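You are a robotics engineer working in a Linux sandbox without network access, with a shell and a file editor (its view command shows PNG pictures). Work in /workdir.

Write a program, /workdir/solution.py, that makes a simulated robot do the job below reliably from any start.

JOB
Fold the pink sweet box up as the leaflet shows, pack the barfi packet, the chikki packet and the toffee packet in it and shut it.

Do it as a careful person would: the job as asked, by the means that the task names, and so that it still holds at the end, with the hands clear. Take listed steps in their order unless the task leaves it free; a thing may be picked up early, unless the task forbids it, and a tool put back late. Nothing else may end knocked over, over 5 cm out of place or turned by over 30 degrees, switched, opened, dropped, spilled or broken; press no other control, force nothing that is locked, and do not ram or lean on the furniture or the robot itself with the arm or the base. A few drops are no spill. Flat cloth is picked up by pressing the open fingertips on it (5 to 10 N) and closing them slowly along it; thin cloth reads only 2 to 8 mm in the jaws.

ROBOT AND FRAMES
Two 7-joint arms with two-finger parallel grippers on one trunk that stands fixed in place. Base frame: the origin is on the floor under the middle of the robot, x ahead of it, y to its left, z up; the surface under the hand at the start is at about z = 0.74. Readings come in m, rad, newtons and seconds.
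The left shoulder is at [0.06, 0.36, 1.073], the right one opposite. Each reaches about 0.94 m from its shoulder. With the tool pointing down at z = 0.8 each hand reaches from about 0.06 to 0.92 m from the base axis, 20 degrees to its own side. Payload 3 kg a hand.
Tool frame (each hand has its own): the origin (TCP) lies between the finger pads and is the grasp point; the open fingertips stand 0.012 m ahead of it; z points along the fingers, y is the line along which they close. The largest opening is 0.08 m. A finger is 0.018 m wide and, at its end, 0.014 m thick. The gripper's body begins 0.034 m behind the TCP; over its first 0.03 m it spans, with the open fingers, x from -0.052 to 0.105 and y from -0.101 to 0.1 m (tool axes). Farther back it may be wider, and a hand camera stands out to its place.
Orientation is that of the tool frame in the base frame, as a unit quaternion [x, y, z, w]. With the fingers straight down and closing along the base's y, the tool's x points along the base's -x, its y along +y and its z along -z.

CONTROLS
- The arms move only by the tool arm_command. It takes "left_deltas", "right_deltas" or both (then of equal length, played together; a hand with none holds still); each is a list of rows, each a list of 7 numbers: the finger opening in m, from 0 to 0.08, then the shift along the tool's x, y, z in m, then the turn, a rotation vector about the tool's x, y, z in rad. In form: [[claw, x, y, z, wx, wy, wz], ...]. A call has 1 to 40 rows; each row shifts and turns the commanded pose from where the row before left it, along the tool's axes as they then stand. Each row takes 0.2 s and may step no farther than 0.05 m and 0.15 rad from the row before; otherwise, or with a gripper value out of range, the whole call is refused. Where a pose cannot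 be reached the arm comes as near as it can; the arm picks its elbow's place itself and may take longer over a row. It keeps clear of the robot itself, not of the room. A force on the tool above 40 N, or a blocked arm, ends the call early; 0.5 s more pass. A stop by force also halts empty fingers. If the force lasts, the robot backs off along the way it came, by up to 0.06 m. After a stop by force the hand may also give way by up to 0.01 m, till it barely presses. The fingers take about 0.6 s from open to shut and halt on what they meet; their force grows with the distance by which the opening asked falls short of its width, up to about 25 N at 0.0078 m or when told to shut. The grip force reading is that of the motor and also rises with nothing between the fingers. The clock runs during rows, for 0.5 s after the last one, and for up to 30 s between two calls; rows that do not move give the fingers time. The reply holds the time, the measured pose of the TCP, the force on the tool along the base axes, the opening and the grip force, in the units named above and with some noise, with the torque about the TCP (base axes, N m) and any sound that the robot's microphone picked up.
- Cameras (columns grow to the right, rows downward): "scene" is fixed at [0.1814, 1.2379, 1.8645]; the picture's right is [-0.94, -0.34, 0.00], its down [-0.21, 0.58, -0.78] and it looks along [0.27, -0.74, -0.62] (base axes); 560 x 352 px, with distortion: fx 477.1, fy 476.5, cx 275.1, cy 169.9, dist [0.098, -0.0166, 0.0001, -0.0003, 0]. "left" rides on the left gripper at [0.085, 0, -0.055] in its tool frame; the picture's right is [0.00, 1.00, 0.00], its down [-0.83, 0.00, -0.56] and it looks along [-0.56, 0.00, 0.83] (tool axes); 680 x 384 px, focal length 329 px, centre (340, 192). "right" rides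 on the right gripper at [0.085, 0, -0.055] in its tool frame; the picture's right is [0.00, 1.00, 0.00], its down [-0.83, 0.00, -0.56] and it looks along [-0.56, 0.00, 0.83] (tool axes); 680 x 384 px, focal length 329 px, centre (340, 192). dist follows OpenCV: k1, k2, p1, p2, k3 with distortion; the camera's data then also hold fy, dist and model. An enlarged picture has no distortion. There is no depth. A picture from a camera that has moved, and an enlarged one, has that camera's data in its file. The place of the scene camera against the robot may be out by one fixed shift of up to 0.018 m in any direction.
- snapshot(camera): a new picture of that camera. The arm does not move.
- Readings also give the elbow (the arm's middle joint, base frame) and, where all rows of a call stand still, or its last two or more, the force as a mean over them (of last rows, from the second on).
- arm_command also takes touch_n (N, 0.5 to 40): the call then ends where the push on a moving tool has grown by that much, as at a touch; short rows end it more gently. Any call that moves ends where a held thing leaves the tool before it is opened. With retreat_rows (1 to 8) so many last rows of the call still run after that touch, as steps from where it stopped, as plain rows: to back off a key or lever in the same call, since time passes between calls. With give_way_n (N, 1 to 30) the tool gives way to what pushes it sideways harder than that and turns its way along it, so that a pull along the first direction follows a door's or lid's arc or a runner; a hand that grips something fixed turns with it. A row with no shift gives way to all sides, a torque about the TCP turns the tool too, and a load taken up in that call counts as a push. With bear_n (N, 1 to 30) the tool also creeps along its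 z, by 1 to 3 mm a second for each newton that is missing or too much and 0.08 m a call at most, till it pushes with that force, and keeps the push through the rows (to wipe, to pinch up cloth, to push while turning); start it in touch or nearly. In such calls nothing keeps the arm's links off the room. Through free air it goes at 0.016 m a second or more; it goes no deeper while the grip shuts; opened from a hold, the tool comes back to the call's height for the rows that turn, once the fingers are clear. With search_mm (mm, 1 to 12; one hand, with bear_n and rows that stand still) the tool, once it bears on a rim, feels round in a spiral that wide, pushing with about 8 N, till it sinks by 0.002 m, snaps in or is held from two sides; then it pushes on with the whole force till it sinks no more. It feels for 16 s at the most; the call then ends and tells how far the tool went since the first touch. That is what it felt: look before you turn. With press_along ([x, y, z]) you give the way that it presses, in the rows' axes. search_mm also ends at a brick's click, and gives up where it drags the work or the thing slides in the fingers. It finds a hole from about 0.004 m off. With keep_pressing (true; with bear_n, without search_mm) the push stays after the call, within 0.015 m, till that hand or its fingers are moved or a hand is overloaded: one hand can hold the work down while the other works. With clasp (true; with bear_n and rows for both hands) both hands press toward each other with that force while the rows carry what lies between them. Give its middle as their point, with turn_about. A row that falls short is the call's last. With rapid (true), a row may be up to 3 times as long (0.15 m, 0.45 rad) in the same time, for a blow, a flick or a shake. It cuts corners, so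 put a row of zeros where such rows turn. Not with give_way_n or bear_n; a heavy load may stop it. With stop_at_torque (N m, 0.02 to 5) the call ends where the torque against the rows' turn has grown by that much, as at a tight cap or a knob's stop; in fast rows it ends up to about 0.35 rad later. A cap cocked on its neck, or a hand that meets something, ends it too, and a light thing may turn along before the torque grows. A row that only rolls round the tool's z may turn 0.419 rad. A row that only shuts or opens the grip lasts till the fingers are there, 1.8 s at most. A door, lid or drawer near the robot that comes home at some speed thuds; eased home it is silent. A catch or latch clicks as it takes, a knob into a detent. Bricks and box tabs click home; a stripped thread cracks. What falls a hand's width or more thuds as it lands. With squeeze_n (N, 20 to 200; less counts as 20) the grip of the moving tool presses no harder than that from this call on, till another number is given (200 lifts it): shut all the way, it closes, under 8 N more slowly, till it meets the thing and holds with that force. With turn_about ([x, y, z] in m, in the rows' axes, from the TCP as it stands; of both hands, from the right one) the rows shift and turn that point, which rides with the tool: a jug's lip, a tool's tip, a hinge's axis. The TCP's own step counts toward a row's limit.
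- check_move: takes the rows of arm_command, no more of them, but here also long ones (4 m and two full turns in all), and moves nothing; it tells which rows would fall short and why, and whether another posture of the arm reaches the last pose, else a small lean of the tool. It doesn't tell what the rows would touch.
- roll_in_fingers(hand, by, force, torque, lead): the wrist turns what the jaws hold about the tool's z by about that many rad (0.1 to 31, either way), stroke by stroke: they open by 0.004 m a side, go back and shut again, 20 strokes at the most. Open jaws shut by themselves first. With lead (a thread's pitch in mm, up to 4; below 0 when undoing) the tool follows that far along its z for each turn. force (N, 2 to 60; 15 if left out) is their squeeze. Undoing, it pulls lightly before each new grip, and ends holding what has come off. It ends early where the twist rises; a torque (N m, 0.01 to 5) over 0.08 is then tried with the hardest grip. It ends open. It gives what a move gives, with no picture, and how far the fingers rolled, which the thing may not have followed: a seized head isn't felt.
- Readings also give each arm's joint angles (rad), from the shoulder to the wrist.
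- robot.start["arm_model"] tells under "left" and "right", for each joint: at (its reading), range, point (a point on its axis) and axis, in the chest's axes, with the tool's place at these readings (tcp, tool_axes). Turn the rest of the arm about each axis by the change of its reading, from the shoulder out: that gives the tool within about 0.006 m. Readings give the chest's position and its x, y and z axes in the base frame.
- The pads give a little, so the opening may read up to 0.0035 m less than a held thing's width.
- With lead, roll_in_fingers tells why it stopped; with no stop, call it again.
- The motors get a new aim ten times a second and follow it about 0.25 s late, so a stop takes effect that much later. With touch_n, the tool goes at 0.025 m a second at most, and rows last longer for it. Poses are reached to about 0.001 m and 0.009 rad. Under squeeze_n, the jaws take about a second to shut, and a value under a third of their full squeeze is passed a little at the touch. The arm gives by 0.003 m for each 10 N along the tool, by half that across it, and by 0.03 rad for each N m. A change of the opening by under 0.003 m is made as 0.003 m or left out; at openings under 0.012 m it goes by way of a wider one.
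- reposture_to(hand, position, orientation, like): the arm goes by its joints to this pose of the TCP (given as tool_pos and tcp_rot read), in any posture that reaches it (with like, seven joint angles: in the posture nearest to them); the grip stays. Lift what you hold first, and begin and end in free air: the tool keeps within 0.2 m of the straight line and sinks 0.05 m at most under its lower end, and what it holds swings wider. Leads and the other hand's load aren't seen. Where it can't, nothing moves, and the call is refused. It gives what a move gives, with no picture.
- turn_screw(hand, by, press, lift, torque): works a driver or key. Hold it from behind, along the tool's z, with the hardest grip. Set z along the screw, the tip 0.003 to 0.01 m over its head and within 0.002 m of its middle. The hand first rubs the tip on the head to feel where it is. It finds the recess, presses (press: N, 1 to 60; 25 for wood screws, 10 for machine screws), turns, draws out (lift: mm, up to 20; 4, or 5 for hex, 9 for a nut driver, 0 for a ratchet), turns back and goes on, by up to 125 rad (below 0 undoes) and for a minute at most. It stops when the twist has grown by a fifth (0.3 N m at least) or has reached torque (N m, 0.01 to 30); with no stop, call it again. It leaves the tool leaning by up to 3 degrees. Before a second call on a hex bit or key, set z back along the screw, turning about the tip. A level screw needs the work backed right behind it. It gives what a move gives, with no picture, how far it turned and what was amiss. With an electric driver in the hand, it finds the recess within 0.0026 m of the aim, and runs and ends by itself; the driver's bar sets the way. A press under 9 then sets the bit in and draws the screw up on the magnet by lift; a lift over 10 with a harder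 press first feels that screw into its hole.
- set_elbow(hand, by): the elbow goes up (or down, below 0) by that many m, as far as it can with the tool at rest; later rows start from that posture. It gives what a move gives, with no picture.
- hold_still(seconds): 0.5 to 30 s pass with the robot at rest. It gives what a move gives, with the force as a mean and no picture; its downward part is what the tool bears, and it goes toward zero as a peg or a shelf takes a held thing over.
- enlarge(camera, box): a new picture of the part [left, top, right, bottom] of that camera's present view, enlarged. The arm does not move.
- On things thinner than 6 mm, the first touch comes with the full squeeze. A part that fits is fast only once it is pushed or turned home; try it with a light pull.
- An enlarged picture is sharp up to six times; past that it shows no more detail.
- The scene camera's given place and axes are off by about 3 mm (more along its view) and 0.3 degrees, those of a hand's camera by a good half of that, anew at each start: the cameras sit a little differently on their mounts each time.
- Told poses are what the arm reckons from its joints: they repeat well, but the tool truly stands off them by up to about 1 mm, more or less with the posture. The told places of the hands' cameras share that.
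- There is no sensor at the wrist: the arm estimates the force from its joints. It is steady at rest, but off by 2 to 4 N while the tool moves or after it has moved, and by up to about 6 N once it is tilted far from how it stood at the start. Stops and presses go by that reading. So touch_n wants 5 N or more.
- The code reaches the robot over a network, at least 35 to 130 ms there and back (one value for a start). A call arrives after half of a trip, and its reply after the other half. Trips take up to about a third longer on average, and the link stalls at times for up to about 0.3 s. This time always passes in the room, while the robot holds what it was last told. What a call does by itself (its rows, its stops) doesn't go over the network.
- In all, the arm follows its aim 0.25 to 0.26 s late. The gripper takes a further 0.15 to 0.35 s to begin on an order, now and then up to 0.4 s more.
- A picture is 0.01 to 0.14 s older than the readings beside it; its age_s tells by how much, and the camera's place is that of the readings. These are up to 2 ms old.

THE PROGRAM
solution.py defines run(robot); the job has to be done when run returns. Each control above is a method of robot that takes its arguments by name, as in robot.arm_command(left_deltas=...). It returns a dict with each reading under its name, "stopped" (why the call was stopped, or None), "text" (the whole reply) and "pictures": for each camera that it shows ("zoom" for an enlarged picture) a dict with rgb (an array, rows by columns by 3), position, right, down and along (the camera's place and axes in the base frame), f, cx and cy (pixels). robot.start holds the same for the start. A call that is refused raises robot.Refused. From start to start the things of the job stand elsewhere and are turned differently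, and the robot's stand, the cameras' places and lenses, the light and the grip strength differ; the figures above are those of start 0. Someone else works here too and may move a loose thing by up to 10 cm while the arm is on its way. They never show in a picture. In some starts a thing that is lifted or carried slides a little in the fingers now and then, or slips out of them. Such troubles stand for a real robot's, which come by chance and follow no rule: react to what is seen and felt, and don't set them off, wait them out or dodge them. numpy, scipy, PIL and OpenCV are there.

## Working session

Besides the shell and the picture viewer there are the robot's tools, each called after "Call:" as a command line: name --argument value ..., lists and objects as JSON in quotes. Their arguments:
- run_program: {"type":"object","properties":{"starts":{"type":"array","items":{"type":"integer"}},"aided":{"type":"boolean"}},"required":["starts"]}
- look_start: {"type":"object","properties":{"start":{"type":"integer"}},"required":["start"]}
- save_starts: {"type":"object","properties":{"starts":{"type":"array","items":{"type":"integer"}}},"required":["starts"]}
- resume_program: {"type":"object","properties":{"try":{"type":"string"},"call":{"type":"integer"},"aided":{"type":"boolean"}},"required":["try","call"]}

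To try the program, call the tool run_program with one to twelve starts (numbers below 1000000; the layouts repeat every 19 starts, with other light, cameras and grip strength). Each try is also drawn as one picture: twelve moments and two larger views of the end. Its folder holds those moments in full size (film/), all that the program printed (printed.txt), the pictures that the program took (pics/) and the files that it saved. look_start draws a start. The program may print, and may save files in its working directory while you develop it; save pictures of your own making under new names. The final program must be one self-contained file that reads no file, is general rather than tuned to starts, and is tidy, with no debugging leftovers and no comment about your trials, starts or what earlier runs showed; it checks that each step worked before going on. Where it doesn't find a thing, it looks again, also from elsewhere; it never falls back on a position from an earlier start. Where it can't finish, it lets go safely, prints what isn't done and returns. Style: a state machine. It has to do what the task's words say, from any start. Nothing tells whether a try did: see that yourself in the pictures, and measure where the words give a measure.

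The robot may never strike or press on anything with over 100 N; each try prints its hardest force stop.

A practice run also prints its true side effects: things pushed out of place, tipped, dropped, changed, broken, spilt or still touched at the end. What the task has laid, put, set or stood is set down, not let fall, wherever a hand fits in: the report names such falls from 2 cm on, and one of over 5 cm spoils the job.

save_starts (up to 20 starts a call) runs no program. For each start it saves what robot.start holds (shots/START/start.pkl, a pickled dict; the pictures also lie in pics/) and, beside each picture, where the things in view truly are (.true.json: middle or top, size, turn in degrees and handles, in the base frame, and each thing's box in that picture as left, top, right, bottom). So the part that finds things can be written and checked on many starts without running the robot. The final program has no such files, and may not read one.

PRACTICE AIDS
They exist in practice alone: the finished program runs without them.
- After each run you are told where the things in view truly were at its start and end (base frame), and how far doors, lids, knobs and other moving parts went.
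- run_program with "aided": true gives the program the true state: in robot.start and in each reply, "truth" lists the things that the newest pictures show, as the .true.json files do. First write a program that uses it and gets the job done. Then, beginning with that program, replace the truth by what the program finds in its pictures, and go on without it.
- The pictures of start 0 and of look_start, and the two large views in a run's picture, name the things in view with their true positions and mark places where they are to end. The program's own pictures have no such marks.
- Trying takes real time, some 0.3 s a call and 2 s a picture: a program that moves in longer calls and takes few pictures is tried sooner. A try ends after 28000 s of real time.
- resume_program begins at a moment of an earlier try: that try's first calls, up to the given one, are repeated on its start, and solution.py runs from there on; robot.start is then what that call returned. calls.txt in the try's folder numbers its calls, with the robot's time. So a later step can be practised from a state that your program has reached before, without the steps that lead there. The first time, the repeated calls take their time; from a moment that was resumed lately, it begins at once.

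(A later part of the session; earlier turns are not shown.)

```bash
cd /workdir && ls && wc -l src/*.py && cat src/d_folds.py
```

```text
dev
keep
pics
runs
shots
solution.py
src
start0
  128 src/a_model.py
  210 src/b_arms.py
  385 src/c_vision.py
  364 src/d_folds.py
  465 src/e_job.py
   98 src/z_dev.py
 1650 total


# ---------------------------------------------------------------- the folds
# Card springs back by about 60 degrees, so each crease is overfolded and held for a while.

def outer_edge(R, toward, opening):
    """The outer edge of the fingertip that lies toward this direction."""
    return vec(0, np.sign(toward @ R[:, 1]) * (opening / 2 + FINGER), 12)


def on_arc(hinge, outward, angle, radius, off=0.0):
    """A point of a panel that is folded up from the table; off is toward its outside."""
    return (vec(*hinge, HALF_CARD) + outward * (radius * cos(angle) + off * sin(angle))
            + Z * (radius * sin(angle) - off * cos(angle)))


def lift_edge(arms, side, hinge, outward, length, upright, newtons, opening, top, lean_rate):
    """Push a fingertip against a flat panel's free edge and take the edge up with it."""
    point, R = outer_edge(upright, -outward, opening), tilt(upright, -outward, 8)
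    p = vec(*hinge, 0) + outward * (length + 6)
    arms.travel(side, pose(p + 90 * Z, R, opening, point), pose(p + 8 * Z, R, None, point), step=30)
    arms.move(side, pose(p - 2.4 * Z, R, None, point), step=3)
    p[2] = max(arms.where(side, point)[2] - 0.2, -0.7)
    arms.move(side, pose(p, R, None, point))
    push = {"bear_n": newtons, "press_along": (R.T @ -outward).tolist()}
    arms.move(side, *7 * [pose(p, R, None, point)], **push)
    offset = arms.where(side, point) - on_arc(hinge, outward, 0, length)
    if offset @ outward > -8:
        arms.move(side, *[pose(on_arc(hinge, outward, a, length) + offset,
                               tilt(upright, -outward, 8 + lean_rate * a), None, point)
                          for a in range(4, top + 1, 4)], **push)
    arms.travel(side, pose(arms.where(side, point) + 30 * outward + 5 * Z, upright, None, point), step=10)


def push_front_over(arms, side):
    """Get a finger under the lifted front wall and push the wall well past upright."""
    hinge, R = (-HINGE_U, 50 * side), facing(90 * side)

    def at(angle, radius=59.4, shift=0):
        p = on_arc(hinge, -U, angle, radius, HALF_CARD)
        if angle < 90 and radius < 70:
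            p = on_arc(hinge, -U, angle, 70.4, HALF_CARD) + U
            p[2] = max(2.5, p[2] - 10)
        return pose(p + shift, R, 80, outer_edge(R, U, 80))

    arms.travel(side, at(10, shift=90 * Z - 9 * U), at(10, shift=-9 * U), step=25)
    arms.move(side, *[at(a) for a in range(10, 143, 6)], step=8)
    arms.wait(7)
    arms.move(side, at(127), at(107, 62), at(92, 67), at(80, 95), step=10)


def hook_back_up(arms):
    """With the front wall in the right hand: tip the blank and get the left jaws round the flap."""
    def hook(u, v, z, lean):
        return pose((u, v, z), turn(Z, 12) @ facing(180, 0, lean), 80, (9, 40, 0))

    def tipped(angle, slack):
        Q = turn(V, angle)
        p = vec(-HINGE_U + 348 * (1 - cos(angle)) - slack, 0, HALF_CARD + 348 * sin(angle))
        return pose(p + Q @ (-1, -62, 45), Q @ facing(-90, 0, -18))

    arms.travel(LEFT, hook(220, 230, 140, 40))
    arms.move(RIGHT, tipped(3, 3), tipped(8, 8), tipped(16, 8), tipped(24, 8), tipped(32, 8), step=15, swing=2.5)
    arms.travel(LEFT, hook(255, 150, 60, 40), hook(255, 110, 23, 40))
    arms.move(LEFT, hook(247, 77, 23, 40), step=6)
    if arms.width(RIGHT) < 1.5:
        raise Failed("the front wall slipped from the fingers")
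    way_down = ((28, 34, 46), (22, 48, 58), (14, 60, 70), (6, 70, 80), (0, 70, 80))
    arms.move_both({LEFT: [hook(255 - a / 4, 77, z, lean) for a, z, lean in way_down],
                    RIGHT: [tipped(a, a / 4) for a, _, _ in way_down]}, step=12)


def swing_back_up(arms):
    """With the flap in the left jaws and the floor held: swing the back wall upright."""
    def at(angle, shift=0):
        return pose(on_arc((HINGE_U, 77), U, angle, 201) + shift,
                    turn(Z, 12) @ facing(180, 0, max(70, 85 - angle / 4)), 80, (9, 40, 0))

    arms.move(LEFT, *[at(a) for a in range(28, 99, 10)], step=25)
    arms.wait(4)
    arms.move(LEFT, *[at(a) for a in range(88, 41, -10)], step=25)
    arms.move(LEFT, at(43, vec(0, 90, 10)), pose((130, 230, 270), facing(180, 0, 20)))


def push_back_over(arms):
    """Reach behind the half-raised lid and push the back wall well past upright."""
    def behind(p, azimuth=0, lean=0):
        return pose(p, facing(azimuth, lean), 0, (-9, 0, 12.6))

    def at(angle, radius):
        return behind(on_arc((HINGE_U, 15), U, angle, radius, HALF_CARD), 0, np.clip(angle / 4 - 10, 0, 20))

    swing = [at(a, 218) for a in range(41, 122, 8)]
    slide = [at(121 + 9 * k, 218 - 160 * k) for k in (0.25, 0.5, 0.75, 1)]
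    arms.travel(LEFT, pose((130, 130, 290), facing(90), 0), behind((190, 60, 250), 30),
                behind((255, 15, 195)), behind((255, 15, 120)))
    arms.move(LEFT, *swing, step=25)
    arms.move(LEFT, *slide, step=15)
    arms.move(LEFT, at(138, 58), at(146, 58), at(154, 58), step=2)
    arms.wait(7)
    arms.move(LEFT, *slide[::-1], *swing[:3:-1], step=25)
    arms.move(LEFT, behind((130, 15, 275), 0, 8), behind((60, 200, 290), 60))


# ear angle: turn of the hand, its lean, height, radius, opening, outward lean, back wall's angle
BACK_EAR_PATH = np.array([
    [-5, 0, 42, 42, 40, 44, 0, 83], [15, 5, 38, 43, 40, 36, 0, 86], [30, 22, 29, 46, 39, 24, 0, 87],
    [45, 42, 21, 44, 39, 20, 0, 87], [60, 62, 15, 43, 39, 20, 0, 86], [90, 90, 8, 40, 40, 20, 6, 82],
    [120, 90, 4, 39, 41, 20, 12, 75], [150, 90, 3, 39, 42, 20, 12, 71]], float)


def fold_back_ear(arms, side):
    """Take the ear between the fingers, under the lid's wing, and turn it inward."""
    def at(angle, shift=0):
        swivel, lean, z, radius, opening, out, wall = (
            np.interp(angle, BACK_EAR_PATH[:, 0], column) for column in BACK_EAR_PATH.T[1:])
        R = tilt(facing(side * (90 + swivel)), vec(-sin(swivel), side * cos(swivel), 0), lean)
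        R = tilt(R, side * V, out)
        ahead = radius * sin(angle) - HALF_CARD * cos(angle)
        p = vec(HINGE_U + ((z - HALF_CARD) * cos(wall) - ahead) / sin(wall),
                side * (EAR_V + radius * cos(angle) + HALF_CARD * sin(angle)), z)
        rear = np.sign(vec(cos(swivel), side * sin(swivel), 0) @ R[:, 1])
        return pose(p + shift, R, opening, (-9 * np.clip((angle - swivel) / 10, 0, 1), rear * opening / 2, 12))

    R, back = facing(90 * side, 0, 42 * side), arms.box.angles["back"]
    ear = min(arms.box.angles[f"{NAME[side]} back ear"], -5)
    u = HINGE_U - 22 + 45 * (cos(back) - sin(ear)) / sin(back)
    arms.travel(side, pose((u, 170 * side, 120), R, 80), pose((u, 162 * side, 46), R),
                pose((u, 130 * side, 42), R), step=25)
    arms.set_jaws(side, 44)
    for first, last in ((-5, 30), (30, 60), (60, 90), (90, 149)):
        arms.move(side, *[at(a) for a in np.linspace(first, last, 5)], step=8)
    arms.wait(6)
    R = facing(180, -6, 14 * side)
    arms.move(side, at(120), at(90), at(90, vec(-20, 0, 5)), pose((0, 82 * side, 82), R),
              pose((-5, 175 * side, 100), R), step=12)
    arms.move(side, pose((-30, 190 * side, 140), facing(90 * side, 0, 10 * side)))


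def fold_front_ear(arms, side, top=148):
    """Sweep the ear inward with one finger, then squeeze it toward the front wall."""
    R, z = facing(90 * side, 0, 6 * side), 36

    def at(angle, shift=0):
        u = -HINGE_U + 39 * sin(angle) - HALF_CARD * cos(angle)
        u -= 30 + FINGER / 2 * (1 + np.clip(4 * cos(angle), -1, 1))
        v = EAR_V + 39 * cos(angle) + HALF_CARD * sin(angle) + 9 * min(4 * sin(angle), 1)
        return pose(vec(u, side * v, z) + shift, R, 60)

    gap = 2 * HALF_CARD + 39 * sin(top)
    arms.travel(side, at(0, 80 * Z - 12 * U), at(0, -12 * U), step=30)
    arms.move(side, *[at(a) for a in range(0, 121, 10)], step=8)
    arms.move(side, pose((gap / 2 - 55.4, side * (EAR_V + 9 + 39 * cos(top)), z), R, gap), step=2)
    arms.wait(7)
    arms.move(side, pose((-45, 80 * side, z), R, 40), step=3)
    arms.move(side, pose((-45, 112 * side, z), R), step=8)
    arms.move(side, pose((-45, 112 * side, 100), R), pose((-45, 170 * side, 140), R), step=20)


def pull_back_upright(arms, side):
    """Draw the back wall forward by the lid's wing, so that its ears stand level."""
    R = facing(90 * side, 0, 12 * side)

    def at(u, v, z):
        return pose((u, side * v, z), R, 80, (0, 40 * np.sign(R[0, 1]), 12))

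    arms.travel(side, at(60, 190, 170), at(125, 175, 125), at(125, 122, 125), step=30)
    arms.move(side, at(42, 122, 125), step=12)
    arms.move(side, at(85, 122, 125), at(85, 175, 130), step=15)


def behind_wall(side, *rows):
    """Poses for the outer finger's pad, from rows of v, z, outward lean and opening."""
    return [pose((-4, side * v, z), facing(180, 0, side * lean), opening, (0, side * opening / 2, 12))
            for v, z, lean, opening in rows]


def raise_side(arms, side):
    """Raise the side panel with the inner finger, then stand it up with the outer one."""
    def inner(v, z, lean=0):
        return pose((-4, side * v, z), facing(180, 0, side * lean), 65, (0, -side * (32.5 + FINGER), 12))

    lift_edge(arms, side, (0, 167 * side), side * V, 72.3, facing(180), 8, 65, 64, 0.35)
    arms.move(side, inner(250, 30), inner(250, 5), step=10)
    arms.move(side, inner(236, 5), inner(231, 13), inner(226, 28, 4), step=5)
    arms.move(side, inner(217, 50, 10), inner(204, 71, 17), inner(185, 90, 25), inner(159, 105, 33),
              inner(128, 112, 40), inner(98, 108, 45), step=8)
    arms.move(side, *behind_wall(side, (125, 43, 45, 65), (110, 45, 45, 70), (98, 45, 45, 80),
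                                 (99, 36, 37, 80)), step=8)


def crease_wall_top(arms, side):
    """Roll the palm over the wall's narrow top, so that both of its creases give."""
    R = facing(180, 0, 28 * side)
    arms.move(side, pose((-4, 89 * side, 86), R, None, PALM), step=8)
    arms.move(side, pose((-4, 89 * side, 72), R, None, PALM), step=3, touch_n=6)
    for lean, inward, down, rounds in ((28, 3, 13, 8), (21, 2, 15, 2), (14, 1, 17, 2), (8, 0, 19, 2), (3, -2, 21, 5)):
        arms.palm_press(side, side * V, inward, down, facing(180, 0, lean * side), rounds)
    arms.wait(4)


def regain_wall(arms, side):
    """Stand up a creased wall that has sprung back, and get the jaws astride it again."""
    arms.travel(side, *behind_wall(side, (230, 140, 25, 80), (180, 85, 45, 80)))
    arms.move(side, *behind_wall(side, (143, 46, 45, 80), (97, 42, 45, 80), (96, 33, 30, 65),
                                 (96, 32, 15, 55), (97, 32, 0, 45)), step=6)


def seat_wall(arms, side):
    """Pinch the double wall till its tabs are over the slots, then press them home with the palm.

    A jolt ends only the round in which it comes, since the wall springs open if it is let go.
    """
    R = facing(180)

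    def astride(z, opening):
        return pose((-4, side * (97 - opening / 2), z), R, opening)

    arms.move(side, pose((-4, arms.where(side, PALM)[1], 33), R), step=3)
    arms.move(side, astride(32, 50), astride(31, 28), step=2)
    arms.move(side, *[astride(31 + k, 28 - 2.2 * k) for k in range(1, 8)])
    for opening in (10.2, 0, 10.2, 0, 10.2):
        with suppress(Failed):
            arms.nudge(side, -0.5 * side * V, 0)
            for _ in range(10):
                if arms.width(side) > 11.8:
                    arms.nudge(side, 3 * Z)
                    arms.nudge(side, np.clip(30 - arms.where(side)[2], -6, -2) * Z)
            arms.bear_down(side, 0, rounds=2)
            arms.nudge(side, 0.8 * side * V - 0.5 * Z, opening)
            arms.palm_press(side, -side * V, 5, 23, R, 12)
            if opening and arms.sounds.count("click") > 1:
                break
    arms.move(side, pose(arms.where(side) + 2 * Z, R, 24))
    arms.rise(side, 110)


def fold_wing(arms, side, top=155):
    """With the hand on its side, sweep the upright lid's wing in and squeeze it to the lid."""
    R = facing(90 * side, 0, 80 * side)

    def at(angle, radius, opening, du=0, dv=0):
        p = (HINGE_U - radius * sin(angle) + HALF_CARD * cos(angle) + du,
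             side * (83.6 + radius * cos(angle) + HALF_CARD * sin(angle) + dv), 133)
        return pose(p, R, opening, (0, -np.sign(R[0, 1]) * (opening / 2 + FINGER * (angle <= 90)), 12.6))

    for lean in (10, 35, 55, 70):
        arms.move(side, pose((40, 190 * side, 175), facing(90 * side, 0, lean * side), 60))
        arms.raise_elbow(side)
    arms.travel(side, at(0, 45, 60, 14, 40), at(0, 45, 60, 14), step=30)
    arms.move(side, *[at(*row) for row in (
        (0, 45, 60), (15, 45, 60, -3), (30, 45, 60, -5), (45, 46, 60, -5), (60, 47, 60, -4), (75, 49, 60, -2),
        (90, 50, 60), (105, 38, 60), (120, 40, 60))], step=6)
    arms.move(side, at(130, 39, 52), at(140, 39, 40), at(148, 39, 29),
              at(top, 39, 2 * HALF_CARD + 39 * sin(top)), step=4)
    arms.wait(6)
    arms.move(side, at(140, 39, 40), at(120, 40, 60), at(95, 38, 60), at(95, 38, 60, 0, 70),
              pose((20, 190 * side, 175), facing(90 * side, 0, 40 * side)), step=20)


def on_lid(lid, radius):
    """A point on the lid of the finished tray; at 0 the lid stands upright, at 90 it is shut."""
    return vec(HINGE_U - radius * sin(lid), 0, RIM_Z + radius * cos(lid))


def fold_flap(arms):
    """Pinch the flap and keep it upright while the lid is laid back: that folds both creases."""
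    def at(lid, lean=0, opening=None, lift=0):
        return pose(on_lid(lid, LID_LENGTH) + vec(-32 * sin(lean), 41, 32 * cos(lean) + lift),
                    facing(90, -lean), opening)

    lid = arms.box.angles["lid"]
    arms.travel(LEFT, pose((20, 170, 270), facing(90), 50), at(lid, lift=62), step=30)
    arms.move(LEFT, at(lid), step=20)
    arms.set_jaws(LEFT, 0)
    if arms.width(LEFT) < 1.5:
        raise Failed("the flap is not between the fingers")
    arms.move(LEFT, *[at(a) for a in np.linspace(lid, -90, 10)[1:]], at(-100, 7), at(-108, 15), at(-108, 22),
              step=12)
    arms.wait(6)
    arms.move(LEFT, at(-100, 10), at(-90, 3), at(-80), at(-70), step=12)
    arms.set_jaws(LEFT, 40)
    arms.rise(LEFT, 230)


def flap_guide(lid, flap, lean, radius=None, shift=0):
    """The left jaws astride the flap's crease: one finger drives the lid, one curls the flap."""
    if radius is None and lid + lean < 0:
        radius = 47 / sin(lid + flap + lean)
    elif radius is None:
        radius = (50 * cos(lid + lean) - 2.5) / sin(flap)
    a = lid + flap
    p = on_lid(lid, LID_LENGTH) + min(radius, 49) * vec(-sin(a), 0, cos(a)) + HALF_CARD * vec(cos(a), 0, sin(a))
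    p += vec(cos(lean), 0, -sin(lean)) * (25 + FINGER * np.clip((90 - lean - a) / 20, 0, 1))
    return pose(p + 30 * V + shift, facing(90, lean), 50, (0, 0, 12.6))


def lid_touch(lid, radius, lean, opening, finger, v):
    """A finger's front edge on the lid; finger is that edge's place across the hand."""
    p = on_lid(lid, radius) + HALF_CARD * vec(cos(lid), 0, sin(lid))
    return pose(p + v * V, facing(90, lean), opening, (0, finger * np.sign(facing(90)[0, 1]), 12.6))


# lid's angle, flap's angle, lean of the hand
TUCK_PATH = ((-35, 112, 25), (-28, 115, 24), (-15, 116, 21), (0, 117, 18), (10, 118, 14), (20, 119, 10),
             (30, 120, 3), (40, 120, -4), (46, 121, -9), (52, 121, -14), (56, 119, -17), (60, 115, -20))


def catch_lid(arms):
    """Get the fingers astride the flap's crease and curl the flap; gives the lid's angle then."""
    lid, flap = arms.box.angles["lid"], arms.box.angles["flap"]
    if lid < -45:
        path = [(lid, flap, 0, 46), (-52, 85, 10, 47), (-45, 100, 18, 47), *TUCK_PATH[:2]]
    else:
        lids, _, leans = np.transpose(TUCK_PATH)
        lean = np.interp(lid + 12, lids, leans)
        path = [(lid, flap, lean), (lid + 8, 97, lean), (lid + 12, 116, lean)]
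    arms.travel(LEFT, pose((90, 150, 280), facing(90), 50), flap_guide(*path[0], shift=8 * U + 60 * Z),
                flap_guide(*path[0], shift=8 * U + 6 * Z))
    arms.move(LEFT, *[flap_guide(*row) for row in path], step=8)
    return path[-1][0]


def tuck_flap(arms, lid):
    """Lower the lid from this angle till the flap is well behind the front wall."""
    arms.move(LEFT, *[flap_guide(*row) for row in TUCK_PATH if row[0] > lid], step=6)
    arms.move(LEFT, *[lid_touch(a, 57, lean, opening, opening / 2, 30)
                      for a, lean, opening in ((64, -15, 50), (70, -8, 52), (74, -5, 66), (80, -2, 66))], step=3)
    arms.wait(2)
    arms.nudge(LEFT, 20 * Z - 4 * U)
    arms.rise(LEFT, 200)


def press_lid(arms):
    """Press the tucked lid down level with the rim."""
    def at(lid):
        return lid_touch(lid, 88, 0, 0, -FINGER, 0)

    lid = min(arms.box.angles["lid"], 84)
    arms.travel(LEFT, pose((-20, 120, 200), facing(90), 0), at(lid - 35), at(lid - 8), step=25)
    arms.move(LEFT, *[at(a) for a in np.linspace(lid, 92, 6)], step=3)
    arms.wait(6)
    arms.nudge(LEFT, 15 * Z)
    arms.rise(LEFT, 200)


# ---------------------------------------------------------------- packets out of place

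def drag_packet(arms, top, R, shift):
    """Press the shut fingers on a packet's top and draw it aside."""
    arms.travel(RIGHT, pose(top + 45 * Z, R, 0), pose(top + 15 * Z, R), step=8)
    if arms.move(RIGHT, pose(top - 8 * Z, R), step=2, touch_n=6):
        arms.nudge(RIGHT, -Z)
        arms.nudge(RIGHT, shift, step=6, bear_n=7)
    arms.rise(RIGHT, 120)


def sweep_rim(arms, u):
    """Push a packet that has come to lie on the right wall's rim on into the box."""
    R, start = facing(180), vec(np.clip(u, -35, 0), -175, RIM_Z + 7)
    arms.travel(RIGHT, pose(start + 120 * Z, R, 0), pose(start, R), step=20)
    arms.move(RIGHT, pose(start + 115 * V, R), step=5, touch_n=8)
    arms.nudge(RIGHT, -10 * V)
    arms.rise(RIGHT, 170)
```

```bash
cd /workdir && cat src/a_model.py src/b_arms.py
```

```text
"""Fold a roll-end tuck-top box from its flat blank, pack three packets and shut it.

Lengths are in mm and angles in degrees. The box frame has its origin on the table under
the middle of the box's floor, u toward the lid, v to the left and z up. A side is +1 for
left and -1 for right, both for the box's parts and for the hands.
"""
import re
from collections import namedtuple
from contextlib import suppress
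from enum import Enum

import cv2
import numpy as np
from scipy.spatial.transform import Rotation

LEFT, RIGHT = 1, -1
NAME = {LEFT: "left", RIGHT: "right"}
U, V, Z = np.eye(3)


class Failed(Exception):
    """A step cannot be done."""


# ---------------------------------------------------------------- geometry

def sin(a):
    return np.sin(np.radians(a))


def cos(a):
    return np.cos(np.radians(a))


def vec(*values):
    return np.array(values, float)


def turn(axis, angle=1.0):
    return Rotation.from_rotvec(np.asarray(axis, float) * angle, degrees=True).as_matrix()


def turn_of(R):
    return Rotation.from_matrix(R).as_rotvec(degrees=True)


def tilt(R, toward, angle):
    """Lean the wrist toward a level direction."""
    return turn(np.cross(Z, toward), angle) @ R


def facing(azimuth, lean_u=0.0, lean_v=0.0):
    """Fingers down, the camera on the side of the azimuth, the wrist leaning along u and v."""
    return turn((-lean_v, lean_u, 0)) @ turn(Z, azimuth + 180) @ np.diag([-1.0, 1.0, -1.0])


# ---------------------------------------------------------------- the box

HALF_CARD = 1.4
HINGE_U, EAR_V, WALL_V = 54.0, 90.0, 93.3
RIM_Z, LID_LENGTH = 72.4, 104.7


def blank_panels():
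    """name: (parent, point on the hinge, hinge axis, outline on the flat blank)"""
    def rectangle(u0, u1, v0, v1):
        return [(u0, v0), (u1, v0), (u1, v1), (u0, v1)]

    notch = [(-124.4 + 11 * sin(a), 11 * cos(a)) for a in range(0, 181, 45)]
    flap = [(229.7, 77), (274, 77), (288, 71), (294, 57)]
    ear = [(57, 90), (122.3, 90), (120.8, 115), (106.2, 139.5), (61, 139.5), (57, 135.5)]
    inner = [(51, 171.1), (48, 239.3), (39, 239.3), (37, 242.5), (20, 242.5), (18, 239.3)]
    wing = [(127, 82.2), (131, 97), (136, 107), (147, 122), (158, 133), (172, 143.3),
            (200, 143.3), (223, 82.2)]
    panels = {
        "floor": (None, (0, 0), U, rectangle(-54, 54, -93.3, 93.3)),
        "front": ("floor", (-54, 0), V, [(-54, -90), (-54, 90), (-124.4, 90), *notch, (-124.4, -90)]),
        "back": ("floor", (54, 0), -V, rectangle(54, 125, -90, 90)),
        "lid": ("back", (125, 0), -V, rectangle(125, 229.7, -82.5, 82.5)),
        "flap": ("lid", (229.7, 0), -V, flap + [(u, -v) for u, v in flap[::-1]]),
    }
    for side, name in NAME.items():
        for part, parent, outline in (
                ("front ear", "front", [(-u, v) for u, v in ear]),
                ("back ear", "back", ear),
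                ("outer wall", "floor", rectangle(-55.5, 55.5, 93.3, 164.2)),
                ("wall top", f"{name} outer wall", rectangle(-55.5, 55.5, 164.2, 171.1)),
                ("inner wall", f"{name} wall top", inner + [(-u, v) for u, v in inner[::-1]]),
                ("wing", "lid", wing)):
            panels[f"{name} {part}"] = (parent, (0, side * outline[0][1]), side * U,
                                        [(u, side * v) for u, v in outline])
    return panels


PANELS = blank_panels()
HINGES = list(PANELS)[1:]


class Box:
    """Where the box stands and how far each of its creases is folded."""

    def __init__(self, origin, yaw, angles=None):
        self.origin, self.yaw = np.array(origin, float), float(yaw)
        self.angles = dict(angles or dict.fromkeys(HINGES, 0.0))
        self.axes = turn(Z, yaw)

    def placed(self, x, y, yaw):
        return Box((x, y, self.origin[2]), yaw, self.angles)

    def folded(self, angles):
        return Box(self.origin, self.yaw, {**self.angles, **angles})

    def to_base(self, p):
        return self.origin + np.asarray(p, float) @ self.axes.T

    def from_base(self, p):
        return (np.asarray(p, float) - self.origin) @ self.axes

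    def frames(self):
        """For each panel, the turn and shift from the flat blank to the base frame."""
        frames = {"floor": (self.axes, self.origin + HALF_CARD * Z)}
        for name in HINGES:
            parent, point, axis, _ = PANELS[name]
            R0, t0 = frames[parent]
            R, p = turn(axis, self.angles[name]), vec(*point, 0)
            frames[name] = (R0 @ R, R0 @ (p - R @ p) + t0)
        return tuple(np.array(x) for x in zip(*frames.values()))


# ---------------------------------------------------------------- the arms

WORK_MIDDLE, SHOULDER = (520, 100, 740), {LEFT: (60, 360), RIGHT: (60, -360)}
TIP, PALM, WRIST = (0, 0, 12), (0, 0, -35.6), (0, 0, -210)
FINGER = 13.5
POSTURE = {LEFT: [-0.6, 0.3, 0.45, 2.1, 0, 0.85, -1.6], RIGHT: [0.1, 0.4, 0.6, 1.9, 0, 0.85, -0.9]}
CAMERA, CAMERA_PITCH = (85, 0, -55), 34


def pose(p, R, opening=None, point=TIP):
    """The tool pose that puts a point of the hand at p; opening None leaves the jaws alone."""
    return np.asarray(p, float) - R @ point, R, opening


def camera_pose(eye, azimuth, pitch):
    """The hand camera at eye, looking pitch degrees off straight down, away from the azimuth."""
    R = tilt(facing(azimuth), vec(cos(azimuth), sin(azimuth), 0), pitch - CAMERA_PITCH)
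    return pose(eye, R, 80, CAMERA)


def hand_blocks(opening):
    """Blocks round a hand's fingers, body, camera and wrist, in its tool frame."""
    blocks = [[(-54, 34), (-104, 104), (-100, -32)], [(30, 107), (-24, 24), (-92, -38)],
              [(-50, 50), (-50, 50), (-280, -100)]]
    for way in (1, -1):
        blocks += [[(-12, 12), sorted(way * (opening / 2 + vec(-3, wide))), depth]
                   for wide, depth in ((17, (-8, 16)), (29, (-34, -8)))]
    return np.array(blocks, float)


class Arms:
    """Moves the hands to poses given in the frame of self.box."""

    def __init__(self, robot):
        self.robot, self.reply = robot, robot.start
        self.box = Box(WORK_MIDDLE, 0)
        self.aim = {side: self.measured(side) for side in NAME}
        self.opening = {side: min(self.width(side), 80) for side in NAME}
        self.doubt = dict.fromkeys(NAME, (0, 0))
        self.sounds, self.carrying = "", False

    def reading(self, side, name):
        return np.array(self.reply[f"{NAME[side]}_{name}"])

    def measured(self, side):
        return (1000 * self.reading(side, "tool_pos"),
                Rotation.from_quat(self.reading(side, "tcp_rot")).as_matrix())

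    def width(self, side):
        return 1000 * float(self.reading(side, "gripper_width"))

    def force(self, side):
        return self.reading(side, "force") @ self.box.axes

    def torque(self, side):
        return self.reading(side, "ft_torque") @ self.box.axes

    def where(self, side, point=TIP):
        p, R = self.measured(side)
        return self.box.from_base(p + R @ point)

    def aimed(self, side):
        p, R = self.aim[side]
        return self.box.from_base(p), self.box.axes.T @ R

    def stretch(self, side, p):
        """The level distance of a point from this arm's shoulder."""
        return np.linalg.norm(self.box.to_base(p)[:2] - SHOULDER[side])

    def accept(self, reply):
        self.reply = reply
        self.sounds += str(reply.get("heard") or "")

    def wait(self, seconds):
        self.accept(self.robot.hold_still(seconds=seconds))

    def raise_elbow(self, side):
        self.accept(self.robot.set_elbow(hand=NAME[side], by=0.2))

    def reposture(self, side, p, R):
        """Go by the joints to this pose in the working posture, if there is a way."""
        p, R = self.box.to_base(p), self.box.axes @ R
        with suppress(self.robot.Refused):
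            self.accept(self.robot.reposture_to(
                hand=NAME[side], position=(p / 1000).tolist(), like=POSTURE[side],
                orientation=Rotation.from_matrix(R).as_quat().tolist()))
            self.aim[side] = p, R

    def settle(self, side):
        if np.abs(self.reading(side, "joint angles") - POSTURE[side])[[0, 2]].max() > 0.35:
            self.reposture(side, *self.aimed(side))

    def subdivide(self, paths, step, swing):
        """Base-frame paths of equal length, cut into rows short enough for the robot."""
        rows = {side: [(*self.aim[side], self.opening[side])] for side in paths}
        for targets in zip(*paths.values()):
            legs = [(rows[side], p - rows[side][-1][0], g, turn_of(rows[side][-1][1].T @ R))
                    for side, (p, R, g) in zip(paths, targets)]
            count = max(max(1, np.linalg.norm(shift) / step, np.linalg.norm(twist) / swing)
                        for _, shift, _, twist in legs)
            count = int(np.ceil(count - 1e-6))
            for row, shift, g, twist in legs:
                p, R, last = row[-1]
                row += [(p + shift * k / count, R @ turn(twist, k / count), last if g is None else g)
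                        for k in range(1, count + 1)]
        return rows

    def play(self, paths, step=40, swing=7.5, back_off=True, **options):
        """Play base-frame paths together; tells whether a touch asked for ended the move."""
        while any(paths.values()):
            rows = self.subdivide(paths, step, swing)
            paths = {side: row[41:] for side, row in rows.items()}
            deltas = {f"{NAME[side]}_deltas": [
                [float(x) for x in (g / 1000, *((p - p0) @ R0 / 1000), *np.radians(turn_of(R0.T @ R)))]
                for (p0, R0, _), (p, R, g) in zip(row, row[1:41])] for side, row in rows.items()}
            self.accept(self.robot.arm_command(**deltas, **options))
            stopped = self.reply["stopped"] or ""
            touched = "as was asked" in stopped
            done = int(next(iter(re.findall(r"row (\d+)", stopped)), 1))
            if "left the tool" in stopped and not self.carrying:
                paths = {side: row[done:] for side, row in rows.items()}
                for side, row in rows.items():
                    self.aim[side], self.opening[side] = self.measured(side), row[done][2]
                    self.doubt[side] = 1, 1
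                continue
            for side, row in rows.items():
                p, R, self.opening[side] = row[:41][-1]
                self.aim[side] = p, R
                if (stopped and not touched) or f"{NAME[side]} hand out of reach" in self.reply["text"]:
                    self.aim[side], self.doubt[side] = self.measured(side), (1, 1)
                elif touched or "bear_n" in options:
                    self.aim[side], self.doubt[side] = (self.measured(side)[0], R), (1, self.doubt[side][1])
            if touched:
                return True
            for side in NAME:
                if f"{NAME[side]} hand" in stopped:
                    self.aim[side], self.doubt[side] = self.measured(side), (1, 1)
            if "blocked" in stopped and back_off:
                self.play({side: [(p, R, None) for p, R, _ in row[:done][-5:][::-1]]
                           for side, row in rows.items()}, step, swing, False)
            if stopped:
                raise Failed(f"a move was stopped: {stopped}")
        return False

    def move_both(self, paths, **options):
        return self.play({side: [(self.box.to_base(p), self.box.axes @ R, g) for p, R, g in path]
                          for side, path in paths.items()}, **options)

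    def move(self, side, *path, **options):
        return self.move_both({side: path}, **options)

    def travel(self, side, *path, **options):
        """A move that ends in free air, where the reading shows what the robot's own aim is."""
        self.move(side, *path, **options)
        (p, R), (q, Q) = self.aim[side], self.measured(side)
        shift, twist = q - p, turn_of(Q @ R.T)
        share = np.maximum(self.doubt[side], (np.linalg.norm(shift) > 3.5, np.linalg.norm(twist) > 1.1))
        self.aim[side] = p + share[0] * shift, turn(twist, share[1]) @ R
        self.doubt[side] = share / (1 + share)

    def nudge(self, side, shift, opening=None, step=3, **options):
        p, R = self.aimed(side)
        return self.move(side, (p + shift, R, opening), step=step, **options)

    def set_jaws(self, side, opening, **options):
        self.nudge(side, 0, opening, **options)

    def put_down(self, side):
        self.carrying = False
        self.set_jaws(side, self.width(side) + 6, squeeze_n=200)
        self.wait(0.5)

    def rise(self, side, z):
        p, R = self.aimed(side)
        self.travel(side, (p + Z * max(5, z - self.where(side)[2]), R, None), step=20)

    def yielding(self, side, force):
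        """The shift of the aim that brings the force on the hand nearer to this one."""
        excess = self.force(side) - force
        return excess / (3.5, 3, 2.5) + U * excess[2] * 0.08

    def bear_down(self, side, newtons, rounds=3):
        """Shift the aim till the hand pushes straight down with this force."""
        for k in range(rounds):
            if k and np.abs(self.force(side) - newtons * Z).max() < 2:
                break
            self.nudge(side, self.yielding(side, newtons * Z))

    def palm_press(self, side, across, sideways, down, R, rounds):
        """Roll the palm to the turn R and press in short steps till both forces are felt."""
        for _ in range(rounds):
            p, Q = self.aimed(side)
            shift = np.clip(self.yielding(side, (sideways + 2) * across + (down + 3) * Z), -2.5, 2.5)
            self.move(side, pose(p + Q @ PALM + shift, R, None, PALM), step=4)
            if self.force(side) @ across > sideways and self.force(side)[2] > down:
                break

    def press_on(self, side, u, v, R, newtons, opening=80):
        """Set the fingertips down on flat card and bear on it."""
        p = vec(u, v, 2 * HALF_CARD)
        self.travel(side, pose(p + 100 * Z, R, opening), pose(p + 9 * Z, R), step=30)
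        if not self.nudge(side, -20 * Z, touch_n=5):
            raise Failed("there was no card under the fingers")
        self.bear_down(side, newtons)

    def lookout(self, side, out=200, z=230):
        """A pose beside the box, clear of it, from which the hand's camera sees it."""
        square = self.box.axes.T
        return pose(square @ vec(10, out * side, z), square @ facing(90 * side, 0, 10 * side), 80)
```

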